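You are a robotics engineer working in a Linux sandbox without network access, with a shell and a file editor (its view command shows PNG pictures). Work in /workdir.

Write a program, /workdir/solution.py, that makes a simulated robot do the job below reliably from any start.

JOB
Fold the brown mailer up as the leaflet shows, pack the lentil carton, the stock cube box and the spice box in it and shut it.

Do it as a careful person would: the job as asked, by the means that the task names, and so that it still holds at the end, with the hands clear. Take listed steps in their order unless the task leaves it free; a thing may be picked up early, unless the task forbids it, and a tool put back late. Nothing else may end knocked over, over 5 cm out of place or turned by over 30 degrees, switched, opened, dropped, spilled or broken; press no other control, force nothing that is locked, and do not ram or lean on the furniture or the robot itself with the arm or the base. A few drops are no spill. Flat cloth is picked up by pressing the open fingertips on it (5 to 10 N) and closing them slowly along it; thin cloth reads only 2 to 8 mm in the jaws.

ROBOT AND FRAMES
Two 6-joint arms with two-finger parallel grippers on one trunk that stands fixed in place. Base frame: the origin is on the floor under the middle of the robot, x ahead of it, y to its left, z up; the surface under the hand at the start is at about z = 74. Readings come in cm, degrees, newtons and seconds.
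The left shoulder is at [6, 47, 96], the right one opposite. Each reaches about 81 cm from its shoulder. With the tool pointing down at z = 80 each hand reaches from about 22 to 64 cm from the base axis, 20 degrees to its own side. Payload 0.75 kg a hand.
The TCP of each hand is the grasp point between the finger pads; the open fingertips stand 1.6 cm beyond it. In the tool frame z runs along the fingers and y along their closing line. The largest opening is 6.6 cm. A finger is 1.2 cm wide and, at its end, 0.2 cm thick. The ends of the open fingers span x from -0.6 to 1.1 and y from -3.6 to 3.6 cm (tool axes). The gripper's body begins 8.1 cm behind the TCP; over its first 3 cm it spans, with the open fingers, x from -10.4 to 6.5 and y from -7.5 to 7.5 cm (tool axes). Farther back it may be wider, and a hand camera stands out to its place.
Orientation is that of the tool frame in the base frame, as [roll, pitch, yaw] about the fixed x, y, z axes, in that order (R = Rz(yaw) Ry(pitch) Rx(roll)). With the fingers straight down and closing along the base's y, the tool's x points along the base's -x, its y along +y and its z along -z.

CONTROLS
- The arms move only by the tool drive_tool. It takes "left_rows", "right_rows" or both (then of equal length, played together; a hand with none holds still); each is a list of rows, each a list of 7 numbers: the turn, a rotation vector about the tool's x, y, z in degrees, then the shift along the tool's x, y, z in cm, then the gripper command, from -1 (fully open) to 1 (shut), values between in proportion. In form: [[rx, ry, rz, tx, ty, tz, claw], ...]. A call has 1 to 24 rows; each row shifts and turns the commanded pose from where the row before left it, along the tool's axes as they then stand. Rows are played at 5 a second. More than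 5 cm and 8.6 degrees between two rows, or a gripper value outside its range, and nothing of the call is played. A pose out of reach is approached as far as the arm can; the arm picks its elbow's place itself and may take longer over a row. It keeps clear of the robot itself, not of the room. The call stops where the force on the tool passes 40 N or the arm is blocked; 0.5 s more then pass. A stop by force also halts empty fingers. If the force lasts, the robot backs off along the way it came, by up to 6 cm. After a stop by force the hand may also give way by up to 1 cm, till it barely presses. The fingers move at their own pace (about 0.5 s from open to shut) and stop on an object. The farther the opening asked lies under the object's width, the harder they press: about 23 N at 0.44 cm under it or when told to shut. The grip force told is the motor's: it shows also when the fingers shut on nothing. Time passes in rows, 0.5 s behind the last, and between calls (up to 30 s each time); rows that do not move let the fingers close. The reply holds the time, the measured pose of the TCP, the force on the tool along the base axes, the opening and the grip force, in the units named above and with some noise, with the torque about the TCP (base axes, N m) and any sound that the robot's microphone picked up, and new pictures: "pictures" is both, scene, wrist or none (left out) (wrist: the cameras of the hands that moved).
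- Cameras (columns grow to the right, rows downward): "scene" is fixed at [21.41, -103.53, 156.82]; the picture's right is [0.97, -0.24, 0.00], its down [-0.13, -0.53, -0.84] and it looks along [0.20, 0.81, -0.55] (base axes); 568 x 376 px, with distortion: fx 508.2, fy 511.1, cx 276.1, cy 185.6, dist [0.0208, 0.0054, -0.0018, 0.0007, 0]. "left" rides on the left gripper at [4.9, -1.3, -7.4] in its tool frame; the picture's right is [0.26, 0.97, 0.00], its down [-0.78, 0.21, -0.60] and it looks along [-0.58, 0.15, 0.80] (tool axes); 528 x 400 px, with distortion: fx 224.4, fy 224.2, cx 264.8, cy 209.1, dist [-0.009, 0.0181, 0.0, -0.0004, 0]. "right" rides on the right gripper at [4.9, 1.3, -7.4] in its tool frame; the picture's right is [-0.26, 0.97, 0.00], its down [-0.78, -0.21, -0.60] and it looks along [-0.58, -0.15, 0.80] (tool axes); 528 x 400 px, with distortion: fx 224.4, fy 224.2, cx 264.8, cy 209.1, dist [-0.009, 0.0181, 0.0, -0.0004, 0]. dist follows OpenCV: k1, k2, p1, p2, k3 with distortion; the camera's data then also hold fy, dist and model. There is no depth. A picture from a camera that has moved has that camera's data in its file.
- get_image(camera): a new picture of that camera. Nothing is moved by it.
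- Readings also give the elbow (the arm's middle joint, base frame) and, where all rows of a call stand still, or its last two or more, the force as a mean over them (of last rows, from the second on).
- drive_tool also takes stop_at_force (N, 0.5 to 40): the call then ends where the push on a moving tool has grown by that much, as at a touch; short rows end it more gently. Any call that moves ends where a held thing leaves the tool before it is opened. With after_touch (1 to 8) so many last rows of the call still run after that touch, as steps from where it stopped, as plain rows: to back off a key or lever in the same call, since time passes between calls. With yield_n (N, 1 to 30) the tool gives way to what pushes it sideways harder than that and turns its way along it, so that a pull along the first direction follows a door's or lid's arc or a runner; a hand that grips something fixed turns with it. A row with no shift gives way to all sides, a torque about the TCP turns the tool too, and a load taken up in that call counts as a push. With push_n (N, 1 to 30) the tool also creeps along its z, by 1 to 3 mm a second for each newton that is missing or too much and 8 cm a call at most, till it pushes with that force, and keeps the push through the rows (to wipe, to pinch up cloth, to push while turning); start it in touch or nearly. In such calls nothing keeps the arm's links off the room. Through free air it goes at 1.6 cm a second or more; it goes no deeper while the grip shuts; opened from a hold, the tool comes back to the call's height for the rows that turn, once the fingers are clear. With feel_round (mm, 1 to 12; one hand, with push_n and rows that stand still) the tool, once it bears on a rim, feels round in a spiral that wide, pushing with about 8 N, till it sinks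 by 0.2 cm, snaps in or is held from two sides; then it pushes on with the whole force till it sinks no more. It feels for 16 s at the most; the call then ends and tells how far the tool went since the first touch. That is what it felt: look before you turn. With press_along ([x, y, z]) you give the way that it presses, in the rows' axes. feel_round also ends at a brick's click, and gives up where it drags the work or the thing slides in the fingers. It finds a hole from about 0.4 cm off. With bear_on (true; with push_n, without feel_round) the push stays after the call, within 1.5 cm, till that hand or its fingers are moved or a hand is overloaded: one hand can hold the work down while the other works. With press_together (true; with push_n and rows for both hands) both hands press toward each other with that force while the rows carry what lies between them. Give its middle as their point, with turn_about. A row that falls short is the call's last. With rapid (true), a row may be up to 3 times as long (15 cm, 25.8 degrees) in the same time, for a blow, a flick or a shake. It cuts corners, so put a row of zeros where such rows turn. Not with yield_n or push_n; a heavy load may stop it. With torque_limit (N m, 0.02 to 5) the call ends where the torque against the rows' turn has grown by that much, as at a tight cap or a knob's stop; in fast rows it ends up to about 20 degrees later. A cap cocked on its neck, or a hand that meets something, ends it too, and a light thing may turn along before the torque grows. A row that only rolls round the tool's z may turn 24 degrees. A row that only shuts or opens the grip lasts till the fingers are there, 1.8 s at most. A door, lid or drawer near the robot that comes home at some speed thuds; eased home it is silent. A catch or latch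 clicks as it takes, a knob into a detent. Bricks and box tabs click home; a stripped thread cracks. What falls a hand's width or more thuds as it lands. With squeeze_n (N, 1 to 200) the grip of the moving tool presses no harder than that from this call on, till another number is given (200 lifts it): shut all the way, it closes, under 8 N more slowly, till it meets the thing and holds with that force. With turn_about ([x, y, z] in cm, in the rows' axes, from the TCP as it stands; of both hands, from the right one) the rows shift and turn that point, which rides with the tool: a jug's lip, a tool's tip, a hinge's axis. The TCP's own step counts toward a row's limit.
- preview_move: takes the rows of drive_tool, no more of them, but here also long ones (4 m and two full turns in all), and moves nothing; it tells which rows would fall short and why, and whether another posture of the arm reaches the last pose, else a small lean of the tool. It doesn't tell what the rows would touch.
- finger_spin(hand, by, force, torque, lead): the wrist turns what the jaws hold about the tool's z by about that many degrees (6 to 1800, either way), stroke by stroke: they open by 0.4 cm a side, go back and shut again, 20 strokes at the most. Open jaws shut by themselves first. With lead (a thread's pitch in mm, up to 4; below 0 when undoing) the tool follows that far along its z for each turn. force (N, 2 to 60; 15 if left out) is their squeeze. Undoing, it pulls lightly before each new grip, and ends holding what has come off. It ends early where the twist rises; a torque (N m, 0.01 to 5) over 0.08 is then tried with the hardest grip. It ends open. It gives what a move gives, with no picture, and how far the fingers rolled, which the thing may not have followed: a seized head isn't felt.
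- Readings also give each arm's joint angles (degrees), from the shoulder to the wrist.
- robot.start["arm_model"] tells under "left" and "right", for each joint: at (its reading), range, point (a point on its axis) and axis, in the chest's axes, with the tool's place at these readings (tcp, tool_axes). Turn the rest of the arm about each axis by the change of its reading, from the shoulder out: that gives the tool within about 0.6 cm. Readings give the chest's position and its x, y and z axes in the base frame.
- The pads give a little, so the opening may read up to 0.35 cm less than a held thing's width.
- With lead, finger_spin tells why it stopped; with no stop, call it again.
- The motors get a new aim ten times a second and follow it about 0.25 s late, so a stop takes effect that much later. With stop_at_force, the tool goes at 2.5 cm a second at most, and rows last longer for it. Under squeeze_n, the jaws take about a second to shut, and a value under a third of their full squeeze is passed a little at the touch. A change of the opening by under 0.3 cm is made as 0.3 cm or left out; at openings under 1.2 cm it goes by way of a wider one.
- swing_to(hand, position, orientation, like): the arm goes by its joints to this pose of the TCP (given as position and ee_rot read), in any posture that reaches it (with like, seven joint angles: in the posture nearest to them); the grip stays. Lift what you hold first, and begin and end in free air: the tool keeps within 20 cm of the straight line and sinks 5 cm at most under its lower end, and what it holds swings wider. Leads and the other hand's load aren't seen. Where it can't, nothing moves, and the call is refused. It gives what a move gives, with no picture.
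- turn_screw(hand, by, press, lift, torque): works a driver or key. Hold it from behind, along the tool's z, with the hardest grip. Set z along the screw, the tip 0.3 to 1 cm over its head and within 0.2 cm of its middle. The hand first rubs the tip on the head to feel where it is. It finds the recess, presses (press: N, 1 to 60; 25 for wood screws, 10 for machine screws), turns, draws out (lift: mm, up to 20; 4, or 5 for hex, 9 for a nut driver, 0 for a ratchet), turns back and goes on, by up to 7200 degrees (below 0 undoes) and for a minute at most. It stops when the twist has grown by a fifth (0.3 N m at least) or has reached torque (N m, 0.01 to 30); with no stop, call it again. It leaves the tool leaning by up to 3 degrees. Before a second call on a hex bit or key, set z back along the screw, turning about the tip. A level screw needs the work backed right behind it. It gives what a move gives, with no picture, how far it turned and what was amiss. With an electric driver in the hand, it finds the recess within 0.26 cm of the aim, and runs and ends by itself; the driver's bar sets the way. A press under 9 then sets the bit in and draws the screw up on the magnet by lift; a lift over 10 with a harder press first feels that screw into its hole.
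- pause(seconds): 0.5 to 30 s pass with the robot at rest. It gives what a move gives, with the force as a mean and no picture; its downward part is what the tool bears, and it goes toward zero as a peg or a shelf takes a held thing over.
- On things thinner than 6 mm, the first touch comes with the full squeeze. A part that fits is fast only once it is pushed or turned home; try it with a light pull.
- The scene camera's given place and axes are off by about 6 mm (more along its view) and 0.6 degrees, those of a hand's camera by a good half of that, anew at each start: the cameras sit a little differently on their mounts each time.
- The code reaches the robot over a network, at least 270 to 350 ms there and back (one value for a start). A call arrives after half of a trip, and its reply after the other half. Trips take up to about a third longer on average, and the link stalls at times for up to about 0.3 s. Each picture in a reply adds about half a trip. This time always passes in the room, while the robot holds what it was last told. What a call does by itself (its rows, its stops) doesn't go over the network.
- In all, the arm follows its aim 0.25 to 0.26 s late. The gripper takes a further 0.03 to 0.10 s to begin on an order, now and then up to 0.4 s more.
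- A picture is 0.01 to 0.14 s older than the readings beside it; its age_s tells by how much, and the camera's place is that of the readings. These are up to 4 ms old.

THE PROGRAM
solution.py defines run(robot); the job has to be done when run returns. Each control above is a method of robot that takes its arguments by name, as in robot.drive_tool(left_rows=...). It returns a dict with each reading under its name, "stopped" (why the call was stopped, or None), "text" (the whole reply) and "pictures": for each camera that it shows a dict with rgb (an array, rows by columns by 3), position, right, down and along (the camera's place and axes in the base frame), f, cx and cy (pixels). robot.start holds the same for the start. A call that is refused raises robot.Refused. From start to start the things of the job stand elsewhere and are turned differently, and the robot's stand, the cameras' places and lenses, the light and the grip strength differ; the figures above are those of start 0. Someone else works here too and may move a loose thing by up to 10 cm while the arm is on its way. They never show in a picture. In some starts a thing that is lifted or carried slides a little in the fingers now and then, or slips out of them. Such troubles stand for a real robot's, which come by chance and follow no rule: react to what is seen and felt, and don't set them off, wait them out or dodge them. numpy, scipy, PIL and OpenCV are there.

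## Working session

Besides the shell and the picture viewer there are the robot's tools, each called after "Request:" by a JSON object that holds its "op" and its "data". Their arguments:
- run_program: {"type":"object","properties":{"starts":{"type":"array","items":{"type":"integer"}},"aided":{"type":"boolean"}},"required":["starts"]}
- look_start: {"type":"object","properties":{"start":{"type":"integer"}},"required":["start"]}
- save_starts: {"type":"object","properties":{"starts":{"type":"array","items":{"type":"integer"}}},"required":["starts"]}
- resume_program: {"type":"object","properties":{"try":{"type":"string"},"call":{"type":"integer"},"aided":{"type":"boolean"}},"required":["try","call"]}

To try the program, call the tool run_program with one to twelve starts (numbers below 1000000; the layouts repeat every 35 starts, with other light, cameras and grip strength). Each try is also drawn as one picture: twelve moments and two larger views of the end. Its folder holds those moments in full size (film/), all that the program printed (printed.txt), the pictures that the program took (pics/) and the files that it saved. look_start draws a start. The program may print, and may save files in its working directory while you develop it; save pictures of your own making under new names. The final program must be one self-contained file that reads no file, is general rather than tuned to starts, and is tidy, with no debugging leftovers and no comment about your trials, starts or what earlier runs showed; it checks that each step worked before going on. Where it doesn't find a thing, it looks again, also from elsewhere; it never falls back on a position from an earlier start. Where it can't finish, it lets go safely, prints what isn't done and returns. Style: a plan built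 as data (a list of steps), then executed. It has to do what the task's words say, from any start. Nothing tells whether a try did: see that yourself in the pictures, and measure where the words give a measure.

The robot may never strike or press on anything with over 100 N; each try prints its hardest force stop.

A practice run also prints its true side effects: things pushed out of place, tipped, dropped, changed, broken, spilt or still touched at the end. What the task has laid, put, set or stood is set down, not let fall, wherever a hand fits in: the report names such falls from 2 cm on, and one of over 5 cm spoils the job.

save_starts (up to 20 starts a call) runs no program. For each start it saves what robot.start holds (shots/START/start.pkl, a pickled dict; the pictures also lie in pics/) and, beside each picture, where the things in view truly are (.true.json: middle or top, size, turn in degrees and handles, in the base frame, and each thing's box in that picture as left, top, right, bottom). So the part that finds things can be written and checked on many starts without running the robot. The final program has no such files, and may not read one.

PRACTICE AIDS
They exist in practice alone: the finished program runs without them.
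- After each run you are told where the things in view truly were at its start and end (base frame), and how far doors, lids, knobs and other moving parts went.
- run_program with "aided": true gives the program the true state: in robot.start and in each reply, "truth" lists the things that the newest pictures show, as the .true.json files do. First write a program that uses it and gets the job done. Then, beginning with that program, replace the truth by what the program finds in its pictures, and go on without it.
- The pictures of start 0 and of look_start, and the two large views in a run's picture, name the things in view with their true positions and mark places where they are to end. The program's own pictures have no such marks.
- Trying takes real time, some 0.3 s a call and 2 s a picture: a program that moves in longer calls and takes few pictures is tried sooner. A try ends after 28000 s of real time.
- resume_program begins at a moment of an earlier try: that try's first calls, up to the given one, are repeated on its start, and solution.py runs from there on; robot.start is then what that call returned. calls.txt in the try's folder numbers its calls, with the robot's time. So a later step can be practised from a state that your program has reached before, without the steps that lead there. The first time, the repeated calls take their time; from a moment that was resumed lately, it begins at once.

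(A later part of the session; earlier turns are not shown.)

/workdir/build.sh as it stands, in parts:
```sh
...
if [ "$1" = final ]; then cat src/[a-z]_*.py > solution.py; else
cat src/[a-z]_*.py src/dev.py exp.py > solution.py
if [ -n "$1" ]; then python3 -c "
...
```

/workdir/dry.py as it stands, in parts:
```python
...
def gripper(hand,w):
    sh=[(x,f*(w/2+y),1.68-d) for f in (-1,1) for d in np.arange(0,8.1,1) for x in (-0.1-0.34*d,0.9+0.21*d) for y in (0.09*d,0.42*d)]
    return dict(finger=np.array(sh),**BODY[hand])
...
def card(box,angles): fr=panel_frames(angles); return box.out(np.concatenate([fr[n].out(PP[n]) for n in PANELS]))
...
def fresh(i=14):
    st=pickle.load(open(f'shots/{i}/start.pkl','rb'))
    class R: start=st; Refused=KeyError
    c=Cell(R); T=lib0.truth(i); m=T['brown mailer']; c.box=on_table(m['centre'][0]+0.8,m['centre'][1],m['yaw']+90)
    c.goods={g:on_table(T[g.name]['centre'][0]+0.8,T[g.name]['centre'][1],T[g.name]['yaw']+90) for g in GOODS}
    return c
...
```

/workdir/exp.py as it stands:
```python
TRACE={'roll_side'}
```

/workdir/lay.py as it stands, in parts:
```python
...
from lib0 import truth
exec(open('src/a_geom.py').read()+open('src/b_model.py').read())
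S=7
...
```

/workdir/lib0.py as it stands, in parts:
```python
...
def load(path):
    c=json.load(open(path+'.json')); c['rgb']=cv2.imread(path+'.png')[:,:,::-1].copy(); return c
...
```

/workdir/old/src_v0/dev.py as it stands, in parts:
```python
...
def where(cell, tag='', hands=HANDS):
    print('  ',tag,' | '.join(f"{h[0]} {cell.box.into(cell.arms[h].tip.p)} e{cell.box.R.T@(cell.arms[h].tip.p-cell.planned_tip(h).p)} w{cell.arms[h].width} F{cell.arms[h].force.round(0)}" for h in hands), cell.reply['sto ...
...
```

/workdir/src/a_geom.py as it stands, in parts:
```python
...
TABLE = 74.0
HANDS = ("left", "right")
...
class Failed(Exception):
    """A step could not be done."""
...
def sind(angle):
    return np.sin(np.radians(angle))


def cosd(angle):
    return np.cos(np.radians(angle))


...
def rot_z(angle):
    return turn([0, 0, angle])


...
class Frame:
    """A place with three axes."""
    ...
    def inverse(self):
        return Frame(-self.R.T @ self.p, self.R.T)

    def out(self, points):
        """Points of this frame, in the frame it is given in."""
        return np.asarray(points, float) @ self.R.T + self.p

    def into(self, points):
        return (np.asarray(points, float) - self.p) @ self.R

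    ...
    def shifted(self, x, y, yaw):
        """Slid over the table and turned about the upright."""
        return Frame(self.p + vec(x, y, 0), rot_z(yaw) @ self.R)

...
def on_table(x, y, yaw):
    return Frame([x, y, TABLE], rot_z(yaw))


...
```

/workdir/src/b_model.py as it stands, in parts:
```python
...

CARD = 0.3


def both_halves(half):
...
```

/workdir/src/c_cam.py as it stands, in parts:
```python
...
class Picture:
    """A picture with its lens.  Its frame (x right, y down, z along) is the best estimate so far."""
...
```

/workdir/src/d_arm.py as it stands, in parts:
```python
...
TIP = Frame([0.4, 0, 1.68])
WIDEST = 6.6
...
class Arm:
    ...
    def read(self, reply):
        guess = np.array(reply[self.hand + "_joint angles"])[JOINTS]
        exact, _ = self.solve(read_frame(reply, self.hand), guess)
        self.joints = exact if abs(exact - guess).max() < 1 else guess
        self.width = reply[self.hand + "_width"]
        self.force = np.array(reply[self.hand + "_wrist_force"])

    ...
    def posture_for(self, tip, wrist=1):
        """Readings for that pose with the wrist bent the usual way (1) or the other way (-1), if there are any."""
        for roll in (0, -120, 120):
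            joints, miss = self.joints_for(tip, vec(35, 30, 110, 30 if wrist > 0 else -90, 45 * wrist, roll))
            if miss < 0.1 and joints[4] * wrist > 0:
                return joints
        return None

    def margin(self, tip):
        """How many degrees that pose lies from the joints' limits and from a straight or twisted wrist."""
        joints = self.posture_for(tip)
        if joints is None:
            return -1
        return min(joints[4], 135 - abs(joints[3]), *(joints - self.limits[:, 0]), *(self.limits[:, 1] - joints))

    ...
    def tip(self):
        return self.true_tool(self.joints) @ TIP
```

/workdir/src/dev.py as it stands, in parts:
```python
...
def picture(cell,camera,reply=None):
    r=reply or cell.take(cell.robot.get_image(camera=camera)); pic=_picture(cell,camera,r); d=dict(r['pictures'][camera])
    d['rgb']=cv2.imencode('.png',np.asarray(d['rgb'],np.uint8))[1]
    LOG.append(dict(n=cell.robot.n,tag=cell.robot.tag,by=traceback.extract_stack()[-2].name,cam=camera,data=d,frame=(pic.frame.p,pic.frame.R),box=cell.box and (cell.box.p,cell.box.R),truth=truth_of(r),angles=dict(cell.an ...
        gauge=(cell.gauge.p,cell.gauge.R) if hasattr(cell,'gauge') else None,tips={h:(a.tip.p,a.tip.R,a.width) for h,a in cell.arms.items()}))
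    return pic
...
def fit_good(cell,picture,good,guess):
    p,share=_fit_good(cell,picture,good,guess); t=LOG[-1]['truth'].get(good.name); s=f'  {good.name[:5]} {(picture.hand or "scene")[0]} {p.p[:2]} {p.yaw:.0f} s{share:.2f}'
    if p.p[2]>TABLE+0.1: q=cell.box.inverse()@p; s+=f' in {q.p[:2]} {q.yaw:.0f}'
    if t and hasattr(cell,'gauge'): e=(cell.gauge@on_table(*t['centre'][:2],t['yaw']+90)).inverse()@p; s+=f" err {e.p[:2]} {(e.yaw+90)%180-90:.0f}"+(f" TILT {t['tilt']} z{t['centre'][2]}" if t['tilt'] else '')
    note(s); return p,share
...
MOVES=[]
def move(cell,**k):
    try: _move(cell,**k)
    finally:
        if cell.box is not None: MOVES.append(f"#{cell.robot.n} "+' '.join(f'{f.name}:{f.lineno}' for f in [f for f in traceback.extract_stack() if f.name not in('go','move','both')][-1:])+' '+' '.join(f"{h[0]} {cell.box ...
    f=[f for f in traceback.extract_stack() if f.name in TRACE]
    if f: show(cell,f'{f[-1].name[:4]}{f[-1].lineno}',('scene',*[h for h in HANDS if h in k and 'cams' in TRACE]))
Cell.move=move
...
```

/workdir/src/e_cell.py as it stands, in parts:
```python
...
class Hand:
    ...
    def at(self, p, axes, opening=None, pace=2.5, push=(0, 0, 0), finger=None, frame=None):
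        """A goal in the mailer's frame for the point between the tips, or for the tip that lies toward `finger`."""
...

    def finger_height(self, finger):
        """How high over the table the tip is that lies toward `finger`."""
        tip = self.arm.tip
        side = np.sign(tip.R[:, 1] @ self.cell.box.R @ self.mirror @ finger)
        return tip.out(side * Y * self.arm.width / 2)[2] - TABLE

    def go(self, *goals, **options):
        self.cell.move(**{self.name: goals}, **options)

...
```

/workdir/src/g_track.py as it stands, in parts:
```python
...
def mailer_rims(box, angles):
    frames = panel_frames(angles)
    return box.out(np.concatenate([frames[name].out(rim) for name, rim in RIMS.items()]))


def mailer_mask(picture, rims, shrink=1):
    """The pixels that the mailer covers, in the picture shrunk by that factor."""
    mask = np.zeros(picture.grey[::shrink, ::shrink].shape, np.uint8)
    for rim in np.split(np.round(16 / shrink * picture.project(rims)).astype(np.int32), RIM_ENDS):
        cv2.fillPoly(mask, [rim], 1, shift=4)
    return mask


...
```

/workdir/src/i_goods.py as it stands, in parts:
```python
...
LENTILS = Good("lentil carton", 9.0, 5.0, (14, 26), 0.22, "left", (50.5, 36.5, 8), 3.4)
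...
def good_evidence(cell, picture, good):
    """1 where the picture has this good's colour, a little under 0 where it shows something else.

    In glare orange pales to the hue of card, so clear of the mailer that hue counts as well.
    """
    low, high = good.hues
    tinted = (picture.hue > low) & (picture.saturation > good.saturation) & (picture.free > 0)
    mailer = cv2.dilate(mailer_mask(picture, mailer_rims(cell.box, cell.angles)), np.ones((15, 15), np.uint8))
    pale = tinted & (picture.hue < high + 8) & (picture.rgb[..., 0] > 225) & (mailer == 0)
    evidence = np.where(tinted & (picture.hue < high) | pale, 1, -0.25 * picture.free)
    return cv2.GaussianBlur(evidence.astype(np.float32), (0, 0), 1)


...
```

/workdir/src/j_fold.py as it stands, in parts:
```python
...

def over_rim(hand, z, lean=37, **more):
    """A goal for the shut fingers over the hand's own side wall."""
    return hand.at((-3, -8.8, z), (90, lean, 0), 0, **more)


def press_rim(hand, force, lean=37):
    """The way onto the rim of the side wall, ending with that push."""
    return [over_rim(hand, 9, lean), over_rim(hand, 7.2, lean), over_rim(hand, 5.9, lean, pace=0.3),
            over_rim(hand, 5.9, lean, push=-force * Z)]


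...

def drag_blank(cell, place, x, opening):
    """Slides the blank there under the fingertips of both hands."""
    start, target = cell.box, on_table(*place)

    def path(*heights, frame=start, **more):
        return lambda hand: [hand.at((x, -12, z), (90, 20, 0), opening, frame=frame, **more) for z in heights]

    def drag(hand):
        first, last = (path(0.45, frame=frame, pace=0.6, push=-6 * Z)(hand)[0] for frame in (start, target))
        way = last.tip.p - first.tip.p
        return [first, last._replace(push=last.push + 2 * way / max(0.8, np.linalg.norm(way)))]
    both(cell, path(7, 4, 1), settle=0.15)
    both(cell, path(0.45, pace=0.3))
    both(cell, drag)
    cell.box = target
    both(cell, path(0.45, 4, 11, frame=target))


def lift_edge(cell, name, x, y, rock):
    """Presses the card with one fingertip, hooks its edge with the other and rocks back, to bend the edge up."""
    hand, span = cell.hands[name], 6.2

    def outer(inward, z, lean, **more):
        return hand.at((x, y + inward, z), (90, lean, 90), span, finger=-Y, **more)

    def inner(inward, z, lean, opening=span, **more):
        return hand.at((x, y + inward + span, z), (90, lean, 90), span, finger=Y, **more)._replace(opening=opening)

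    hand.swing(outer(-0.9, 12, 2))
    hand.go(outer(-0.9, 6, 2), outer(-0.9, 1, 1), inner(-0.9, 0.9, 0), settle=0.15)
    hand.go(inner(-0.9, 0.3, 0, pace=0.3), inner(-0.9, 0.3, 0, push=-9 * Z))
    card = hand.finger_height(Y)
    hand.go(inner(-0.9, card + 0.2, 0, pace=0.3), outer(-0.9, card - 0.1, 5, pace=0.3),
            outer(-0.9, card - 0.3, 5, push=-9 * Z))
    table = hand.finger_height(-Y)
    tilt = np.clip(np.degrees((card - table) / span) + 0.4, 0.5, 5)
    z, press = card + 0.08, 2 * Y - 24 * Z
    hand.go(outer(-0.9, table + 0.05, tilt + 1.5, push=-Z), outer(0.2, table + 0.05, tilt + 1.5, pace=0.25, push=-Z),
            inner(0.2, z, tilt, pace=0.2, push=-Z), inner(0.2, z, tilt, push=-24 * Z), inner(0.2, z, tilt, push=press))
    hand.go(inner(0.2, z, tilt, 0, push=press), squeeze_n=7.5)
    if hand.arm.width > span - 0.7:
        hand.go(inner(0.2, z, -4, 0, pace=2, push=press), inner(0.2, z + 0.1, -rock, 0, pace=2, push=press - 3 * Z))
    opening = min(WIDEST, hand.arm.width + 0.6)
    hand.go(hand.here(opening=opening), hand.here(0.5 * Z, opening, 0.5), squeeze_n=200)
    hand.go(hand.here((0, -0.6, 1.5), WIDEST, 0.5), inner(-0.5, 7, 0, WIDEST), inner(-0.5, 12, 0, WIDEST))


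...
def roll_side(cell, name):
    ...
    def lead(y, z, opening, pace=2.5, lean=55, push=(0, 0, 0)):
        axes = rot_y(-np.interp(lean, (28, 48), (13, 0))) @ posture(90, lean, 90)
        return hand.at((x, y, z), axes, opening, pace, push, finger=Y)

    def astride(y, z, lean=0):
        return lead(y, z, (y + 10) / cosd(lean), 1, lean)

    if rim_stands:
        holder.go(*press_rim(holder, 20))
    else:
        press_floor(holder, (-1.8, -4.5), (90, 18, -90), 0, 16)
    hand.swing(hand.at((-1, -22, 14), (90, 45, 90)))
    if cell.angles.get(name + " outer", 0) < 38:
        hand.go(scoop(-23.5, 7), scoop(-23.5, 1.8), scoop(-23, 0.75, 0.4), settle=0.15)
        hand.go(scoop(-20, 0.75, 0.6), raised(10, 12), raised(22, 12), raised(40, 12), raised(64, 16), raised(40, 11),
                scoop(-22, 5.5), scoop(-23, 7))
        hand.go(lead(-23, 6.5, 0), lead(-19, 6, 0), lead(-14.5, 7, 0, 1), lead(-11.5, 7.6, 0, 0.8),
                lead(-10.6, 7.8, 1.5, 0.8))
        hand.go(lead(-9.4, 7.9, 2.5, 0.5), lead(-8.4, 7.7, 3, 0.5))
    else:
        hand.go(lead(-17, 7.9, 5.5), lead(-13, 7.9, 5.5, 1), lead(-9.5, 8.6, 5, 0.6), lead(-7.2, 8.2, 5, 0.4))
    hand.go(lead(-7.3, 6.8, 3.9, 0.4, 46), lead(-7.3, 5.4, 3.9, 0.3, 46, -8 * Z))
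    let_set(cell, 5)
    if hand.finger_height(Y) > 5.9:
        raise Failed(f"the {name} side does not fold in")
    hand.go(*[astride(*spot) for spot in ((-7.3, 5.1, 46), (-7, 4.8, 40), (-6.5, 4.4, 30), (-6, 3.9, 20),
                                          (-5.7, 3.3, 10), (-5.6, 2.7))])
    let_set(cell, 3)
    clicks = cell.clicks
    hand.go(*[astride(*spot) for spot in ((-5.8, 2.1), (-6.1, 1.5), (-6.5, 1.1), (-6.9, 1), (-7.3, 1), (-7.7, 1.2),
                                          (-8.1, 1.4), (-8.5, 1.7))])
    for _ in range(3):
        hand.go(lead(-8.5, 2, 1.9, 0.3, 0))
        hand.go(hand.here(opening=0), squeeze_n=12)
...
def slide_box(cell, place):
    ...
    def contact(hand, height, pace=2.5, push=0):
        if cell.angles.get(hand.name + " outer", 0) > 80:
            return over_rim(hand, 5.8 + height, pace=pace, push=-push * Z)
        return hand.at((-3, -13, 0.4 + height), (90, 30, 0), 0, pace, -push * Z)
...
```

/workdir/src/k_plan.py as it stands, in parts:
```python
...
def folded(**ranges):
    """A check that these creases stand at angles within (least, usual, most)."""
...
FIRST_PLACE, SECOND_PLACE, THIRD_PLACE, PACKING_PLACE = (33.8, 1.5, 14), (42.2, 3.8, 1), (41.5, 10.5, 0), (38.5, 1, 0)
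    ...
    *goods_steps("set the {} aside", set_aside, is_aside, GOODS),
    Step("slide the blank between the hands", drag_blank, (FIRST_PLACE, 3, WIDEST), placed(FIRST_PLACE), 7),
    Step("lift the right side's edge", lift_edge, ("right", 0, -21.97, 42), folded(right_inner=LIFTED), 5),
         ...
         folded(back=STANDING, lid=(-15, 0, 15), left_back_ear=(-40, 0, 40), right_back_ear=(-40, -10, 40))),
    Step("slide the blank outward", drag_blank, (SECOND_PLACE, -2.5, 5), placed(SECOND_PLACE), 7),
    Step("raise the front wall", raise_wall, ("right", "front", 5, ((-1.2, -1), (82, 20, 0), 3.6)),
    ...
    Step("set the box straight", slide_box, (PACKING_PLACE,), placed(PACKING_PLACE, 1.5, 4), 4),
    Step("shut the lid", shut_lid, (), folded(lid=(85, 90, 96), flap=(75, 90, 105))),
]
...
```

```bash
cd /workdir && cat dry.py | head -60; grep "drag_blank" runs/066_start1/moves.txt | sed -n 5,12p | cut -c1-220; sed -n 185,200p runs/066_start1/calls.txt | cut -c1-200
```

```text
"""kinematic dry run of the whole plan: python3 dry.py layout [v]"""
import glob,pickle,sys,traceback,numpy as np,lib0
G={'__name__':'sol'}; exec(''.join(open(f).read() for f in sorted(glob.glob('src/[a-z]_*.py'))),G); globals().update({k:v for k,v in G.items() if not k.startswith('__')})
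from scipy.spatial import cKDTree
np.set_printoptions(linewidth=200,suppress=True,precision=1)
def boxpts(x,y,z,d=0.8):
    g=np.stack(np.meshgrid(*[np.linspace(a,b,int(abs(b-a)/d)+2) for a,b in (x,y,z)],indexing='ij'),-1)
    m=np.ones(g.shape[:3],bool); m[1:-1,1:-1,1:-1]=False; return g[m]
BODY={h:dict(rail=boxpts((-3.2,3.2),(-7.5,7.5),(-8.1,-12.5),1.3),cam=boxpts((3.2,6.5),(-SIDE[h]*1.3-2.3,-SIDE[h]*1.3+2.3),(-7,-11),1.3),stalk=boxpts((-10.4,-3),(-1.2,1.2),(-8.1,-11),1.3),wrist=boxpts((-3.2,3.2),(-3.2,3.2),(-12.5,-24),2)) for h in HANDS}
def gripper(hand,w):
    sh=[(x,f*(w/2+y),1.68-d) for f in (-1,1) for d in np.arange(0,8.1,1) for x in (-0.1-0.34*d,0.9+0.21*d) for y in (0.09*d,0.42*d)]
    return dict(finger=np.array(sh),**BODY[hand])
_g=np.stack(np.meshgrid(np.arange(-12,29,0.6),np.arange(-22.4,22.5,0.6)),-1).reshape(-1,2)
PP={n:np.c_[_g[in_panel(n,_g)],np.full(in_panel(n,_g).sum(),0.15)] for n in PANELS}
def card(box,angles): fr=panel_frames(angles); return box.out(np.concatenate([fr[n].out(PP[n]) for n in PANELS]))
def cyl(p,x,y,r,h): return np.hypot(np.maximum(np.hypot(p[:,0]-x,p[:,1]-y)-r,0),np.maximum(p[:,2]-TABLE-h,0)).min()
def good_gap(p,good,place):
    q=abs(place.into(p)-(0,0,0.9))-(good.length/2,good.width/2,0.9); return np.linalg.norm(np.maximum(q,0),axis=1).min()
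def fresh(i=14):
    st=pickle.load(open(f'shots/{i}/start.pkl','rb'))
    class R: start=st; Refused=KeyError
    c=Cell(R); T=lib0.truth(i); m=T['brown mailer']; c.box=on_table(m['centre'][0]+0.8,m['centre'][1],m['yaw']+90)
    c.goods={g:on_table(T[g.name]['centre'][0]+0.8,T[g.name]['centre'][1],T[g.name]['yaw']+90) for g in GOODS}
    return c
LOW=[]
def dry(i,verbose=False,steps=range(1,99),limit=1.5):
    cell=fresh(i); worst={}; ctx={}
    def keep(k,d,lim=limit):
        if d<worst.get(k,(lim,))[0]: worst[k]=(d,[f.lineno for f in traceback.extract_stack() if f.filename=='<string>' and f.name not in('go','move','play','both','swing','lift_off')][-1:])
    def test(h,j,w,swing=False):
        a=cell.arms[h]; tool=a.nominal(j); m=np.minimum(j-a.limits[:,0],a.limits[:,1]-j); keep(f'{h[0]}.j{m.argmin()+1}',m.min(),5)
        if not swing: keep(f'{h[0]}.sing',abs(j[4]),8)
        o=cell.arms['left' if h=='right' else 'right']; op=o.nominal(o.joints).out(np.concatenate(list(gripper(o.hand,o.opening).values()))); P=gripper(h,w)
        if np.linalg.norm(o.nominal(o.joints).p-tool.p)<30: keep('hands',cKDTree(op).query(tool.out(np.concatenate(list(P.values()))))[0].min(),2.5)
        for k,p in P.items():
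            p=tool.out(p); n=f'{h[0]}.{k}'+('~' if swing else '')
            if k!='finger' or swing: keep(n+'-table',p[:,2].min()-TABLE,1); keep(n+'-card',ctx['tree'].query(p)[0].min(),limit if swing else 0.8)
            if ctx.get('n',0) in range(4,19): LOW.append(p[p[:,2]<TABLE+5])
            keep(n+'-platform',np.maximum(p[:,0]-17.5,p[:,2]-85).min(),1); keep(n+'-marble',min(cyl(p,40.8,-37,8,3),cyl(p,40.8,-37,3.5,9))); keep(n+'-hub',cyl(p,26.8,-36,5,6)); keep(n+'-cover',cyl(p,35.8,57,10,11))
            for g,pl in cell.goods.items():
                if g not in ctx['args'] or k!='finger': keep(n+'-'+g.name[:5],good_gap(p,g,pl),limit if k!='finger' else 0.6)
    def play(commands,**o):
        for h,fr in commands.items():
            a=cell.arms[h]
            for j,(_,w) in list(zip(ctx[h],fr))[::2]+[(a.aim,fr[-1])]: a.joints=j; a.opening=w; test(h,j,w)
            a.width=a.opening if a.opening>0 else next((g.width for g in ctx['args'] if g in GOODS),6.0)
            if verbose: print('   ',h[0],len(fr),a.aim.round().astype(int),cell.box.into(a.tip.p))
    for h,a in cell.arms.items():
        def cf(j,lag,push,h=h,a=a): ctx.setdefault(h,[]).append(j); return a.nominal(j)
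        a.command_for=cf
    move=cell.move
    def mv(**k): ctx['left']=[];ctx['right']=[]; move(**k)
    def swing_to(hand,like,**k):
        a=cell.arms[hand]; j0,j1=a.joints,np.delete(like,2)
        for s in np.linspace(0,1,12): test(hand,j0+s*(j1-j0),a.opening,True)
        a.joints=j1
        if verbose: print('    swing',hand[0],j1.round().astype(int))
        return dict(stopped=None,text='')
    cell.robot.swing_to=swing_to; cell.play=play; cell.move=mv; cell.settle=lambda *a:None; cell.picture=lambda *a:None
    def look(cell,expected=None):
#187 drag_blank:1334 l [-2.4 12.   0.9] e[ 0.1 -0.  -0.1] r0 w4.96 F[ 1. -3.  2.] r [ -2.6 -12.    0.9] e[-0.1  0.  -0.1] r0 w5.0 F[-8. -2.  2.]
#188 drag_blank:1335 l [-2.4 12.1  0.5] e[0.1 0.1 0.1] r0 w4.96 F[0. 4. 9.] r [ -2.4 -12.    0.5] e[0.1 0.  0.1] r0 w5.0 F[-5. -1.  4.]
#189 drag_blank:1336 l [-2.5 12.1  0.5] e[0. 0. 0.] r0 w4.96 F[ 1.  4. 10.] r [ -2.3 -11.9   0.4] e[0. 0. 0.] r0 w5.0 F[-1. -1.  6.]
#207 drag_blank:1334 l [-2.5 12.1  0.9] e[ 0.   0.1 -0.1] r0 w4.96 F[-0. -7. -3.] r [ -2.5 -12.1   0.9] e[-0.  -0.1 -0.1] r0 w5.0 F[-1. -0.  2.]
#208 drag_blank:1335 l [-2.5 12.   0.9] e[0. 0. 0.] r0 w4.96 F[ 1. -0.  2.] r [ -2.7 -12.    0.6] e[0. 0. 0.] r0 w5.0 F[-3. -1.  3.]
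#226 drag_blank:1334 l [-2.5 12.1  0.9] e[ 0.   0.1 -0.1] r0 w4.96 F[-0.  4.  2.] r [ -2.6 -12.    1.1] e[-0.1  0.   0.1] r0 w5.0 F[ 1. -0.  3.]
#227 drag_blank:1335 l [-2.5 12.   0.8] e[ 0.  -0.   0.3] r0 w4.96 F[-0.  4.  3.] r [ -2.6 -12.    0.5] e[-0.1 -0.   0. ] r0 w4.96 F[-3. -2.  6.]
#229 drag_blank:1336 l [11.6 10.7  0.5] e[0.3 0.3 0. ] r1 w4.96 F[-5.  6.  3.] r [ -0.8 -10.1   0.5] e[-0.1  0.2  0. ] r1 w5.0 F[ 2. -0. -1.]
185 334.7 s get_image
186 338.7 s drive_tool
187 339.7 s drive_tool
188 340.9 s drive_tool
189 342.2 s drive_tool
190 342.5 s get_image
191 342.9 s get_image
192 343.4 s get_image
193 345.0 s drive_tool
194 346.6 s drive_tool
195 348.0 s drive_tool
196 349.6 s drive_tool
197 351.1 s drive_tool
198 352.5 s drive_tool
199 354.0 s swing_to
200 355.0 s drive_tool
```

```bash
cd /workdir && cat > t19.py <<'E'
from dry import *
c=fresh(1)
for yaw in (20,26,32,38):
  for place in ((35.2,1),(36,0.3),(34,1)):
    c.box=on_table(*place,yaw); s=f'{yaw} {place}'
    for h in c.hands.values():
        g=h.at((-2.5,-12,0.45),(90,20,0),5); j=h.arm.posture_for(g.tip); s+=f' {h.name[0]} {g.tip.p} {j.round()} m{h.arm.margin(g.tip):.0f}'
    print(s)
print(c.arms['left'].limits)
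E
python3 t19.py; grep -h -A2 "^9 " runs/06[56]*/dev.txt | grep look | cut -c1-40
```

```text
20 (35.2, 1) l [28.7 11.4 74.5] [ 55.  27. 120.  20.  15. -34.] m15 r [ 37.  -11.1  74.5] [ 41.  38.  97.  29.  41. -90.] m32
20 (36, 0.3) l [29.5 10.7 74.5] [ 55.  28. 117.  19.  16. -33.] m16 r [ 37.8 -11.8  74.5] [ 40.  38.  97.  29.  42. -91.] m32
20 (34, 1) l [27.5 11.4 74.5] [ 57.  26. 121.  20.  14. -32.] m14 r [ 35.8 -11.1  74.5] [ 42.  37.  99.  29.  40. -90.] m33
26 (35.2, 1) l [27.7 10.7 74.5] [ 58.  27. 120.   9.  13. -14.] m13 r [ 38.2 -10.9  74.5] [ 40.  40.  92.  27.  46. -95.] m30
26 (36, 0.3) l [28.5 10.  74.5] [ 58.  28. 118.   8.  15. -14.] m15 r [ 39.  -11.6  74.5] [ 39.  41.  91.  27.  47. -96.] m29
26 (34, 1) l [26.5 10.7 74.5] [ 60.  26. 121.   7.  13. -10.] m13 r [ 37.  -10.9  74.5] [ 41.  39.  94.  28.  45. -95.] m31
32 (35.2, 1) l [26.7  9.9 74.5] [ 61.  27. 119.  -5.  14.   8.] m14 r [ 39.4 -10.5  74.5] [ 39.  43.  86.  26.  51. -99.] m27
32 (36, 0.3) l [27.5  9.2 74.5] [ 61.  28. 117.  -4.  15.   6.] m15 r [ 40.2 -11.2  74.5] [  38.   43.   85.   26.   52. -100.] m27
32 (34, 1) l [25.5  9.9 74.5] [ 63.  27. 121.  -8.  13.  12.] m13 r [ 38.2 -10.5  74.5] [ 40.  42.  89.  26.  50. -99.] m28
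38 (35.2, 1) l [25.8  8.9 74.5] [ 64.  28. 118. -16.  15.  28.] m15 r [ 40.6 -10.   74.5] [  39.   46.   80.   24.   56. -103.] m24
38 (36, 0.3) l [26.6  8.2 74.5] [ 64.  29. 116. -15.  16.  25.] m16 r [ 41.4 -10.7  74.5] [  38.   46.   79.   24.   57. -104.] m24
38 (34, 1) l [24.6  8.9 74.5] [ 66.  27. 119. -19.  15.  32.] m15 r [ 39.4 -10.   74.5] [  40.   45.   83.   25.   55. -103.] m25
[[-175.  175.]
 [-104.   70.]
 [   2.  178.]
 [-175.  175.]
 [-105.  126.]
 [-175.  175.]]
  look [34.7  0.4] 21.3 q[0.82] err [-0.
  look [35.4 -0.1] 27.0 q[0.87] err [ 0.
  look [36.2 -0.2] 25.9 q[0.82] err [-0.
  look [35.5  0.4] 29.8 q[0.81] err [ 0.
  look [35.9  0.1] 24.7 q[0.8] err [0.  
  look [35.1  0.6] 25.1 q[0.85] err [-0.
  look [34.   0.4] 19.7 q[0.83] err [-0.
  look [35.3  1.2] 31.6 q[0.86] err [ 0.
  look [36.6  0.9] 31.0 q[0.84] err [-0.
  look [35.7  1.5] 30.5 q[0.82] err [-0.
  look [36.   0.3] 27.7 q[0.8] err [-0. 
  look [35.9  0.3] 26.2 q[0.85] err [-0.
  look [34.1  1.2] 16.7 q[0.76] err [-0.
  look [35.3  0.5] 26.2 q[0.84] err [-0.
```

```bash
cd /workdir && cat > t19.py <<'E'
from dry import *
import itertools
c=fresh(1); A={'back':82,'lid':0,'left back ear':-15,'right back ear':-15,'right front ear':16}
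res=[]
tree=cKDTree(card(Frame(),A)[card(Frame(),A)[:,2]>2.5])
for x,y,head,lean,w in itertools.product((-2.5,-1.5,-0.5),(-11,-12,-13.5),(80,90,100,110),(5,12,20,30),(5,)):
    pl=[];cd=[];mg=[]
    for yaw,place in ((20,(34,0.4)),(32,(35.2,1)),(36,(35.2,1)),(1,(42.2,3.8))):
        c.box=on_table(*place,yaw)
        for h in c.hands.values():
            g=h.at((x,y,0.45),(head,lean,0),w); tool=g.tip@TIP.inverse(); p=tool.out(np.concatenate(list(gripper(h.name,w).values())))
            pl.append(np.maximum(p[:,0]-17.5,p[:,2]-85).min()); cd.append(tree.query(c.box.into(p))[0].min()); mg.append(h.arm.margin(g.tip))
    res.append((min(min(pl),min(cd)-1,min(mg)/5),x,y,head,lean,np.round(pl[::2],1),round(min(cd),1),round(min(mg))))
    if (x,y,head,lean)==(-2.5,-12,90,20): print('now',res[-1])
for r in sorted(res,key=lambda r:-r[0])[:12]: print(r)
E
python3 t19.py
```

```text
now (np.float64(-1.1773921020036013), -2.5, -12, 90, 20, array([ 0.7, -0.5, -1.2, 14.4]), np.float64(2.3), 14)
(np.float64(0.9880079119019445), -2.5, -11, 80, 5, array([ 2. ,  1.6,  1.2, 13.9]), np.float64(2.0), 24)
(np.float64(0.9472863361649217), -2.5, -11, 90, 5, array([ 2. ,  1.4,  0.9, 14.4]), np.float64(2.3), 23)
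(np.float64(0.8082691979561933), -2.5, -11, 100, 5, array([ 2.3,  1.4,  0.8, 14.2]), np.float64(1.8), 23)
(np.float64(0.7254925323832424), -2.5, -12, 80, 5, array([ 1.6,  1.1,  0.7, 13.9]), np.float64(2.0), 25)
(np.float64(0.4705921335886578), -2.5, -11, 110, 5, array([ 2.9,  1.6,  1. , 14. ]), np.float64(1.5), 23)
(np.float64(0.40454096365411374), -2.5, -11, 80, 12, array([ 1.3,  0.7,  0.4, 13.6]), np.float64(2.2), 26)
(np.float64(0.38434968631446864), -2.5, -12, 110, 5, array([ 2.5,  1.1,  0.4, 14. ]), np.float64(1.5), 24)
(np.float64(0.35950108387245194), -2.5, -12, 90, 5, array([ 1.7,  0.9,  0.4, 14.4]), np.float64(2.3), 25)
(np.float64(0.3504482131390214), -1.5, -11, 90, 12, array([ 2.4,  1.5,  0.9, 15.4]), np.float64(1.4), 24)
(np.float64(0.33872457112509236), -1.5, -12, 90, 12, array([ 2.1,  0.9,  0.4, 15.4]), np.float64(1.3), 24)
(np.float64(0.33523185230083485), -1.5, -12, 90, 5, array([ 2.6,  1.7,  1.1, 15.4]), np.float64(1.3), 23)
(np.float64(0.32193202702324064), -1.5, -11, 90, 5, array([ 2.9,  2.2,  1.7, 15.4]), np.float64(1.3), 22)
```

```bash
cd /workdir && mkdir -p old/ctx5 && cp src/* old/ctx5/ && python3 - <<'E'
import re
def sub(path,a,b,n=1):
    s=open(path).read(); assert s.count(a)>=1,(path,a); open(path,'w').write(s.replace(a,b) if n==0 else s.replace(a,b,n))
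F='src/j_fold.py'
sub(F,'''def over_rim(hand, z, lean=37, **more):
    """A goal for the shut fingers over the hand's own side wall."""
    return hand.at((-3, -8.8, z), (90, lean, 0), 0, **more)


def press_rim(hand, force, lean=37):
    """The way onto the rim of the side wall, ending with that push."""
    return [over_rim(hand, 9, lean), over_rim(hand, 7.2, lean), over_rim(hand, 5.9, lean, pace=0.3),
            over_rim(hand, 5.9, lean, push=-force * Z)]
''','''def over_rim(hand, height, lean=37, **more):
    """A goal for the shut fingers with their lowest corner over the middle of the hand's own side wall."""
    return hand.at((-3, -9.6 + 0.5 * cosd(lean), RIM + 0.5 * sind(lean) + height), (90, lean, 0), 0, **more)


def press_rim(hand, force, lean=37):
    """The way onto the rim of the side wall, ending with that push."""
    return [over_rim(hand, 2.7, lean), over_rim(hand, 1, lean), over_rim(hand, -0.1, lean, pace=0.3),
            over_rim(hand, -0.1, lean, push=-force * Z)]
''')
sub('src/b_model.py','CARD = 0.3\n','CARD = 0.3\nRIM = 6.1\n')
sub(F,'return over_rim(hand, 5.8 + height, pace=pace, push=-push * Z)','return over_rim(hand, height - 0.2, pace=pace, push=-push * Z)')
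sub(F,'holder.go(*press_rim(holder, 20))','holder.go(*press_rim(holder, 22))')
sub(F,'''    if hand.finger_height(Y) > 5.9:
        raise Failed(f"the {name} side does not fold in")
''','''    if rim_stands and holder.finger_height(Y) < RIM - 0.6:
        raise Failed("the box has slid from under the holding hand")
    if hand.finger_height(Y) > 5.9:
        raise Failed(f"the {name} side does not fold in")
''')
sub(F,'def drag_blank(cell, place, x, opening):','def drag_blank(cell, place, spot, lean, opening):')
sub(F,'hand.at((x, -12, z), (90, 20, 0), opening, frame=frame, **more)','hand.at((*spot, z), (90, lean, 0), opening, frame=frame, **more)')
sub('src/k_plan.py','(FIRST_PLACE, 3, WIDEST)','(FIRST_PLACE, (3, -12), 20, WIDEST)')
sub('src/k_plan.py','(SECOND_PLACE, -2.5, 5)','(SECOND_PLACE, (-2.5, -11.5), 7, 5)')
sub(F,'''    hand.go(outer(-0.9, table + 0.05, tilt + 1.5, push=-Z), outer(0.2, table + 0.05, tilt + 1.5, pace=0.25, push=-Z),
            inner(0.2, z, tilt, pace=0.2, push=-Z), inner(0.2, z, tilt, push=-24 * Z), inner(0.2, z, tilt, push=press))
    hand.go(inner(0.2, z, tilt, 0, push=press), squeeze_n=7.5)
    if hand.arm.width > span - 0.7:
        hand.go(inner(0.2, z, -4, 0, pace=2, push=press), inner(0.2, z + 0.1, -rock, 0, pace=2, push=press - 3 * Z))
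''','''    hand.go(outer(-0.9, table + 0.05, tilt + 1.5, push=-Z))
    for inward in (0.2, 0.45, 0.7, 0.95):
        hand.go(outer(inward, table + 0.05, tilt + 1.5, pace=0.25, push=-Z))
        if hand.fingertip(-Y)[1] > y - 0.12:
            break
    hand.go(inner(inward, z, tilt, pace=0.2, push=-Z), inner(inward, z, tilt, push=-24 * Z),
            inner(0.2, z, tilt, push=press))
    hand.go(inner(0.2, z, tilt, 0, push=press), squeeze_n=7.5)
    if hand.arm.width > span - 0.7:
        hand.go(inner(0.2, z, -4, 0, pace=2, push=press), inner(0.2, z + 0.1, -rock, 0, pace=2, push=press - 3 * Z))
''')
s=open(F).read(); s=re.sub(r'finger_height\((-?Y)\)',r'fingertip(\1)[2]',s); open(F,'w').write(s)
sub('src/e_cell.py','''    def finger_height(self, finger):
        """How high over the table the tip is that lies toward `finger`."""
        tip = self.arm.tip
        side = np.sign(tip.R[:, 1] @ self.cell.box.R @ self.mirror @ finger)
        return tip.out(side * Y * self.arm.width / 2)[2] - TABLE
''','''    def fingertip(self, finger):
        """Where in the mailer's frame the tip is that lies toward `finger`."""
        tip = self.cell.box.inverse() @ self.arm.tip
        side = np.sign(tip.R[:, 1] @ self.mirror @ finger)
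        return self.mirror @ tip.out(side * Y * self.arm.width / 2)
''')
G='src/i_goods.py'
sub(G,'''    In glare orange pales to the hue of card, so clear of the mailer that hue counts as well.
    """
    low, high = good.hues
    tinted = (picture.hue > low) & (picture.saturation > good.saturation) & (picture.free > 0)
    mailer = cv2.dilate(mailer_mask(picture, mailer_rims(cell.box, cell.angles)), np.ones((15, 15), np.uint8))
    pale = tinted & (picture.hue < high + 8) & (picture.rgb[..., 0] > 225) & (mailer == 0)
    evidence = np.where(tinted & (picture.hue < high) | pale, 1, -0.25 * picture.free)
''','''    In glare orange pales to the hue of card, and in shade card takes on the hue of orange.  So clear of the
    mailer the paler hue counts as well, and against it orange has to be vivid.
    """
    low, high = good.hues
    red, green = picture.rgb[..., 0], picture.rgb[..., 1]
    tinted = (picture.hue > low) & (picture.saturation > good.saturation) & (picture.free > 0)
    mailer = cv2.dilate(mailer_mask(picture, mailer_rims(cell.box, cell.angles)), np.ones((15, 15), np.uint8)) > 0
    match = picture.hue < high + 8 * ((red > 225) & ~mailer)
    if good is LENTILS:
        match[mailer] = (red - green > 50 + 3 * np.maximum(0, picture.hue - 24))[mailer]
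    evidence = np.where(tinted & match, 1, -0.25 * picture.free)
''')
sub('src/k_plan.py','folded(lid=(85, 90, 96), flap=(75, 90, 105))','folded(lid=(85, 90, 180), flap=(75, 90, 180))')
sub('src/dev.py','''def move(cell,**k):
''','''def move(cell,**k):
    hs=[h for h in HANDS if h in k]
    if 'split' in TRACE and len(hs)==1 and len(k[hs[0]])>1 and any(f.name in TRACE for f in traceback.extract_stack()):
        for g in k[hs[0]]: move(cell,**{**k,hs[0]:[g]})
        return
''')
E
cat > t20.py <<'E'
# in-box fits against truth on logged pictures
import sys,pickle,glob,numpy as np,cv2
from dry import *
for d in sorted(glob.glob('runs/06[2-6]*')):
    try: L=[l for l in pickle.load(open(d+'/log.pkl','rb')) if l['by']=='look_inside' and 'result' in l]
    except OSError: continue
    s=''
    for l in L:
        g=LENTILS; t=l['truth'].get(g.name)
        if not t or t['centre'][2]<75.1: continue
        rgb=cv2.imdecode(l['data']['rgb'],1); pic=Picture({**l['data'],'rgb':rgb},Frame(*l['frame']))
        class C: box=Frame(*l['result'][:2]); angles=l['result'][2]
        f=Frame(*l['gauge'])@on_table(*t['centre'][:2],t['yaw']+90); f=Frame(f.p+(0,0,0.3),rot_z((f.yaw+90)%180-90))
        p,sh=fit_good(C,pic,g,f.shifted(0.5,-0.6,4)); e=f.inverse()@p
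        s+=f' | {e.p[0]:.1f} {e.p[1]:.1f} {e.yaw:.0f} s{sh:.2f}'
    print(d[5:],s)
E
python3 t20.py; echo "TRACE={'fold_wing','split'}; LAST=27
PLAN[27]=PLAN[27]._replace(tries=1)" > exp.py; ./build.sh runs/066_start2/state_27.pkl; grep "^27 " runs/066_start2/dev.txt; cat runs/066_start2/printed.txt | head -3; ls runs/066_start2 | head -5
```

```text
062_start0  | -0.1 0.1 -0 s0.51 | -0.1 0.0 0 s0.52 | -0.1 -0.1 -0 s0.49 | -0.0 0.3 1 s0.49 | -0.1 -0.1 0 s0.51 | -0.0 0.1 1 s0.49 | -0.1 0.3 0 s0.43
062_start1 
062_start14  | 0.0 0.1 -0 s0.52 | 0.0 0.0 1 s0.54 | -0.0 -0.1 -0 s0.56 | -0.1 0.1 1 s0.50 | -0.1 -0.0 0 s0.54 | -0.1 0.1 1 s0.55 | -0.1 0.1 1 s0.50
062_start2 
063_start1 
064_start14  | -15.0 2.1 10 s-0.01 | -1.5 1.7 -25 s0.18 | -1.1 1.5 -26 s0.16
065_start0  | -0.1 0.2 0 s0.50 | 0.0 0.1 1 s0.50 | -0.1 -0.1 1 s0.49 | -0.1 0.1 0 s0.49 | 0.0 0.1 1 s0.47 | -0.1 -0.1 1 s0.49 | -0.1 0.0 -0 s0.48 | -0.1 0.0 0 s0.48
065_start1  | 0.2 0.0 1 s0.57 | 0.3 -0.1 0 s0.57 | 0.2 -0.1 -0 s0.54 | 0.2 0.3 1 s0.53 | 0.1 0.0 0 s0.50 | 0.1 -0.1 0 s0.52 | 0.1 -0.1 0 s0.51
065_start14  | -0.1 0.0 1 s0.52 | -0.1 -0.0 1 s0.53 | -0.0 -0.1 0 s0.53 | -0.1 0.0 1 s0.53 | -0.1 0.0 0 s0.53 | -0.1 0.0 -0 s0.55 | -0.1 0.0 0 s0.53
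065_start2 
065_start31  | -0.0 0.1 1 s0.46 | 0.1 0.1 0 s0.47 | 0.1 0.0 -1 s0.52 | 0.2 0.3 1 s0.45
065_start5  | -0.1 0.0 -0 s0.51 | -0.0 -0.1 0 s0.52 | 0.1 -0.0 1 s0.54 | 0.1 0.0 0 s0.53 | 0.1 0.0 0 s0.51 | 0.1 -0.1 0 s0.54 | 0.1 0.0 0 s0.53
066_start0  | -0.0 0.1 0 s0.51 | 0.1 0.0 0 s0.53 | -0.1 -0.1 0 s0.51 | -0.0 0.1 1 s0.47 | -0.0 0.2 1 s0.44 | -0.1 0.1 1 s0.45 | -0.1 0.1 -0 s0.48
066_start1  | 0.3 0.1 -0 s0.56 | 0.3 -0.0 0 s0.58 | 0.1 -0.1 -0 s0.54 | 0.2 0.1 -0 s0.52 | 0.1 0.0 -0 s0.52 | 0.1 -0.0 -1 s0.50 | 0.1 0.0 -0 s0.51
066_start12  | 0.1 0.0 0 s0.53
066_start2  | -0.0 -0.0 0 s0.56 | 0.1 -0.2 0 s0.55 | 0.1 0.0 1 s0.50 | 0.1 0.2 1 s0.47 | 0.1 0.3 1 s0.45 | 0.1 0.3 1 s0.44
066_start31  | -0.0 0.1 0 s0.47 | -0.0 0.0 -0 s0.46 | 0.1 0.0 0 s0.52 | 0.2 0.3 0 s0.49 | 0.1 0.3 0 s0.48 | 0.0 0.2 1 s0.50 | -0.1 0.1 -1 s0.44 | -0.0 0.0 0 s0.43 | 0.1 0.2 1 s0.45
066_start34 
066_start7  | -0.1 -0.1 -0 s0.53 | 0.1 -0.2 -0 s0.57 | 0.1 -0.1 -0 s0.53 | 0.1 0.0 0 s0.49 | 0.1 0.1 -0 s0.49 | -0.0 0.1 0 s0.46
066_start9 
27 fold the right wing in #594
FAILED at 29 shut the lid: it does not look right
calls.txt
dev.txt
film
film.png
log.pkl
```

Request:
{"op": "resume_program", "data": {"try": "066_start2", "call": 594, "aided": true}}

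```text
start 2: the program ran to its end; ended at 1318 s after 85 calls; force stops 0; side effects: none; picture: runs/067_start2/film.png
truly, at the start (base frame, cm): brown mailer middle [28.7, -0.3, 74.1], turned -72.0 degrees; lentil carton middle [52.8, 27.2, 74.9], turned -98.0 degrees; brown mailer inside top [29.1, -0.2, 74.3], turned -72.0 degrees; stock cube box middle [58.7, 16.9, 74.9], turned -73.0 degrees; spice box middle [57.2, -24.7, 74.9], turned -84.0 degrees; brown mailer left lid wing middle [42.0, 15.4, 74.1], turned to 0.0 degrees (shut 90.0, open 0.0); brown mailer left back ear middle [33.2, 13.9, 74.1], turned to 0.0 degrees (shut 90.0, open 0.0); brown mailer left wall top middle [23.7, 14.9, 74.1], turned to 0.0 degrees (shut 90.0, open 0.0); brown mailer left outer wall middle [24.7, 11.9, 74.1], turned to -0.0 degrees (shut 90.0, open 0.0); brown mailer left inner wall middle [22.8, 18.0, 74.1], turned to 0.0 degrees (shut 90.0, open 0.0); brown mailer lid middle [45.3, 5.1, 74.1], turned to -0.0 degrees (shut 90.0, open 0.0); brown mailer back wall middle [37.1, 2.4, 74.1], turned to -0.0 degrees (shut 90.0, open 0.0); brown mailer right outer wall middle [32.6, -12.4, 74.1], turned to -0.0 degrees (shut 90.0, open 0.0); brown mailer right wall top middle [33.6, -15.5, 74.1], turned to 0.0 degrees (shut 90.0, open 0.0); brown mailer right back ear middle [40.6, -9.1, 74.1], turned to 0.0 degrees (shut 90.0, open 0.0); brown mailer right inner wall middle [34.6, -18.5, 74.1], turned to 0.0 degrees (shut 90.0, open 0.0)
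truly, at the end (base frame, cm): brown mailer middle [37.6, 0.8, 74.1], turned -101.0 degrees; lentil carton middle [38.2, 5.8, 75.2], turned -97.0 degrees; brown mailer inside top [38.0, 0.7, 74.3], turned -101.0 degrees; stock cube box middle [37.4, -3.7, 75.2], turned -96.0 degrees; spice box middle [37.8, 0.8, 75.2], turned -97.0 degrees; brown mailer right lid wing middle [40.5, -10.7, 85.8], turned to 17.6 degrees (shut 90.0, open 0.0); brown mailer right wall top middle [35.9, -8.6, 80.0], turned to 80.3 degrees (shut 90.0, open 0.0); brown mailer right outer wall middle [35.8, -8.9, 77.1], turned to 89.6 degrees (shut 90.0, open 0.0); brown mailer right inner wall middle [36.0, -8.2, 77.2], turned to 98.9 degrees (shut 90.0, open 0.0); brown mailer left wall top middle [39.4, 10.2, 79.9], turned to 93.6 degrees (shut 90.0, open 0.0); brown mailer left lid wing middle [42.7, 9.1, 85.7], turned to 78.0 degrees (shut 90.0, open 0.0); brown mailer left front ear middle [36.1, 10.8, 76.9], turned to 89.5 degrees (shut 90.0, open 0.0); brown mailer left outer wall middle [39.4, 10.5, 77.1], turned to 89.5 degrees (shut 90.0, open 0.0); brown mailer left inner wall middle [39.3, 9.8, 77.1], turned to 85.7 degrees (shut 90.0, open 0.0); brown mailer tuck flap middle [40.8, 0.2, 92.9], turned to 52.1 degrees (shut 90.0, open 0.0); brown mailer lid middle [43.1, -0.2, 85.7], turned to 1.6 degrees (shut 90.0, open 0.0)
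truly, parts that move: brown mailer left lid wing turns from 90 (shut) to 0 (open) degrees: 0 at the start, 0 to 136.7 on the way, 78 at the end; brown mailer left back ear turns from 90 (shut) to 0 (open) degrees: 0 at the start, -39 to 160.8 on the way, 89.5 at the end; brown mailer left wall top turns from 90 (shut) to 0 (open) degrees: 0 at the start, -0.3 to 98.1 on the way, 93.6 at the end; brown mailer left outer wall turns from 90 (shut) to 0 (open) degrees: -0 at the start, -0.2 to 90.5 on the way, 89.5 at the end; brown mailer left inner wall turns from 90 (shut) to 0 (open) degrees: 0 at the start, 0 to 110.1 on the way, 85.7 at the end; brown mailer lid turns from 90 (shut) to 0 (open) degrees: -0 at the start, -5 to 11 on the way, 1.6 at the end; brown mailer back wall turns from 90 (shut) to 0 (open) degrees: -0 at the start, -0.7 to 148.8 on the way, 90.8 at the end; brown mailer right outer wall turns from 90 (shut) to 0 (open) degrees: -0 at the start, -0.2 to 90.6 on the way, 89.6 at the end
FAILED at 27 fold the right wing in: it does not look right
```

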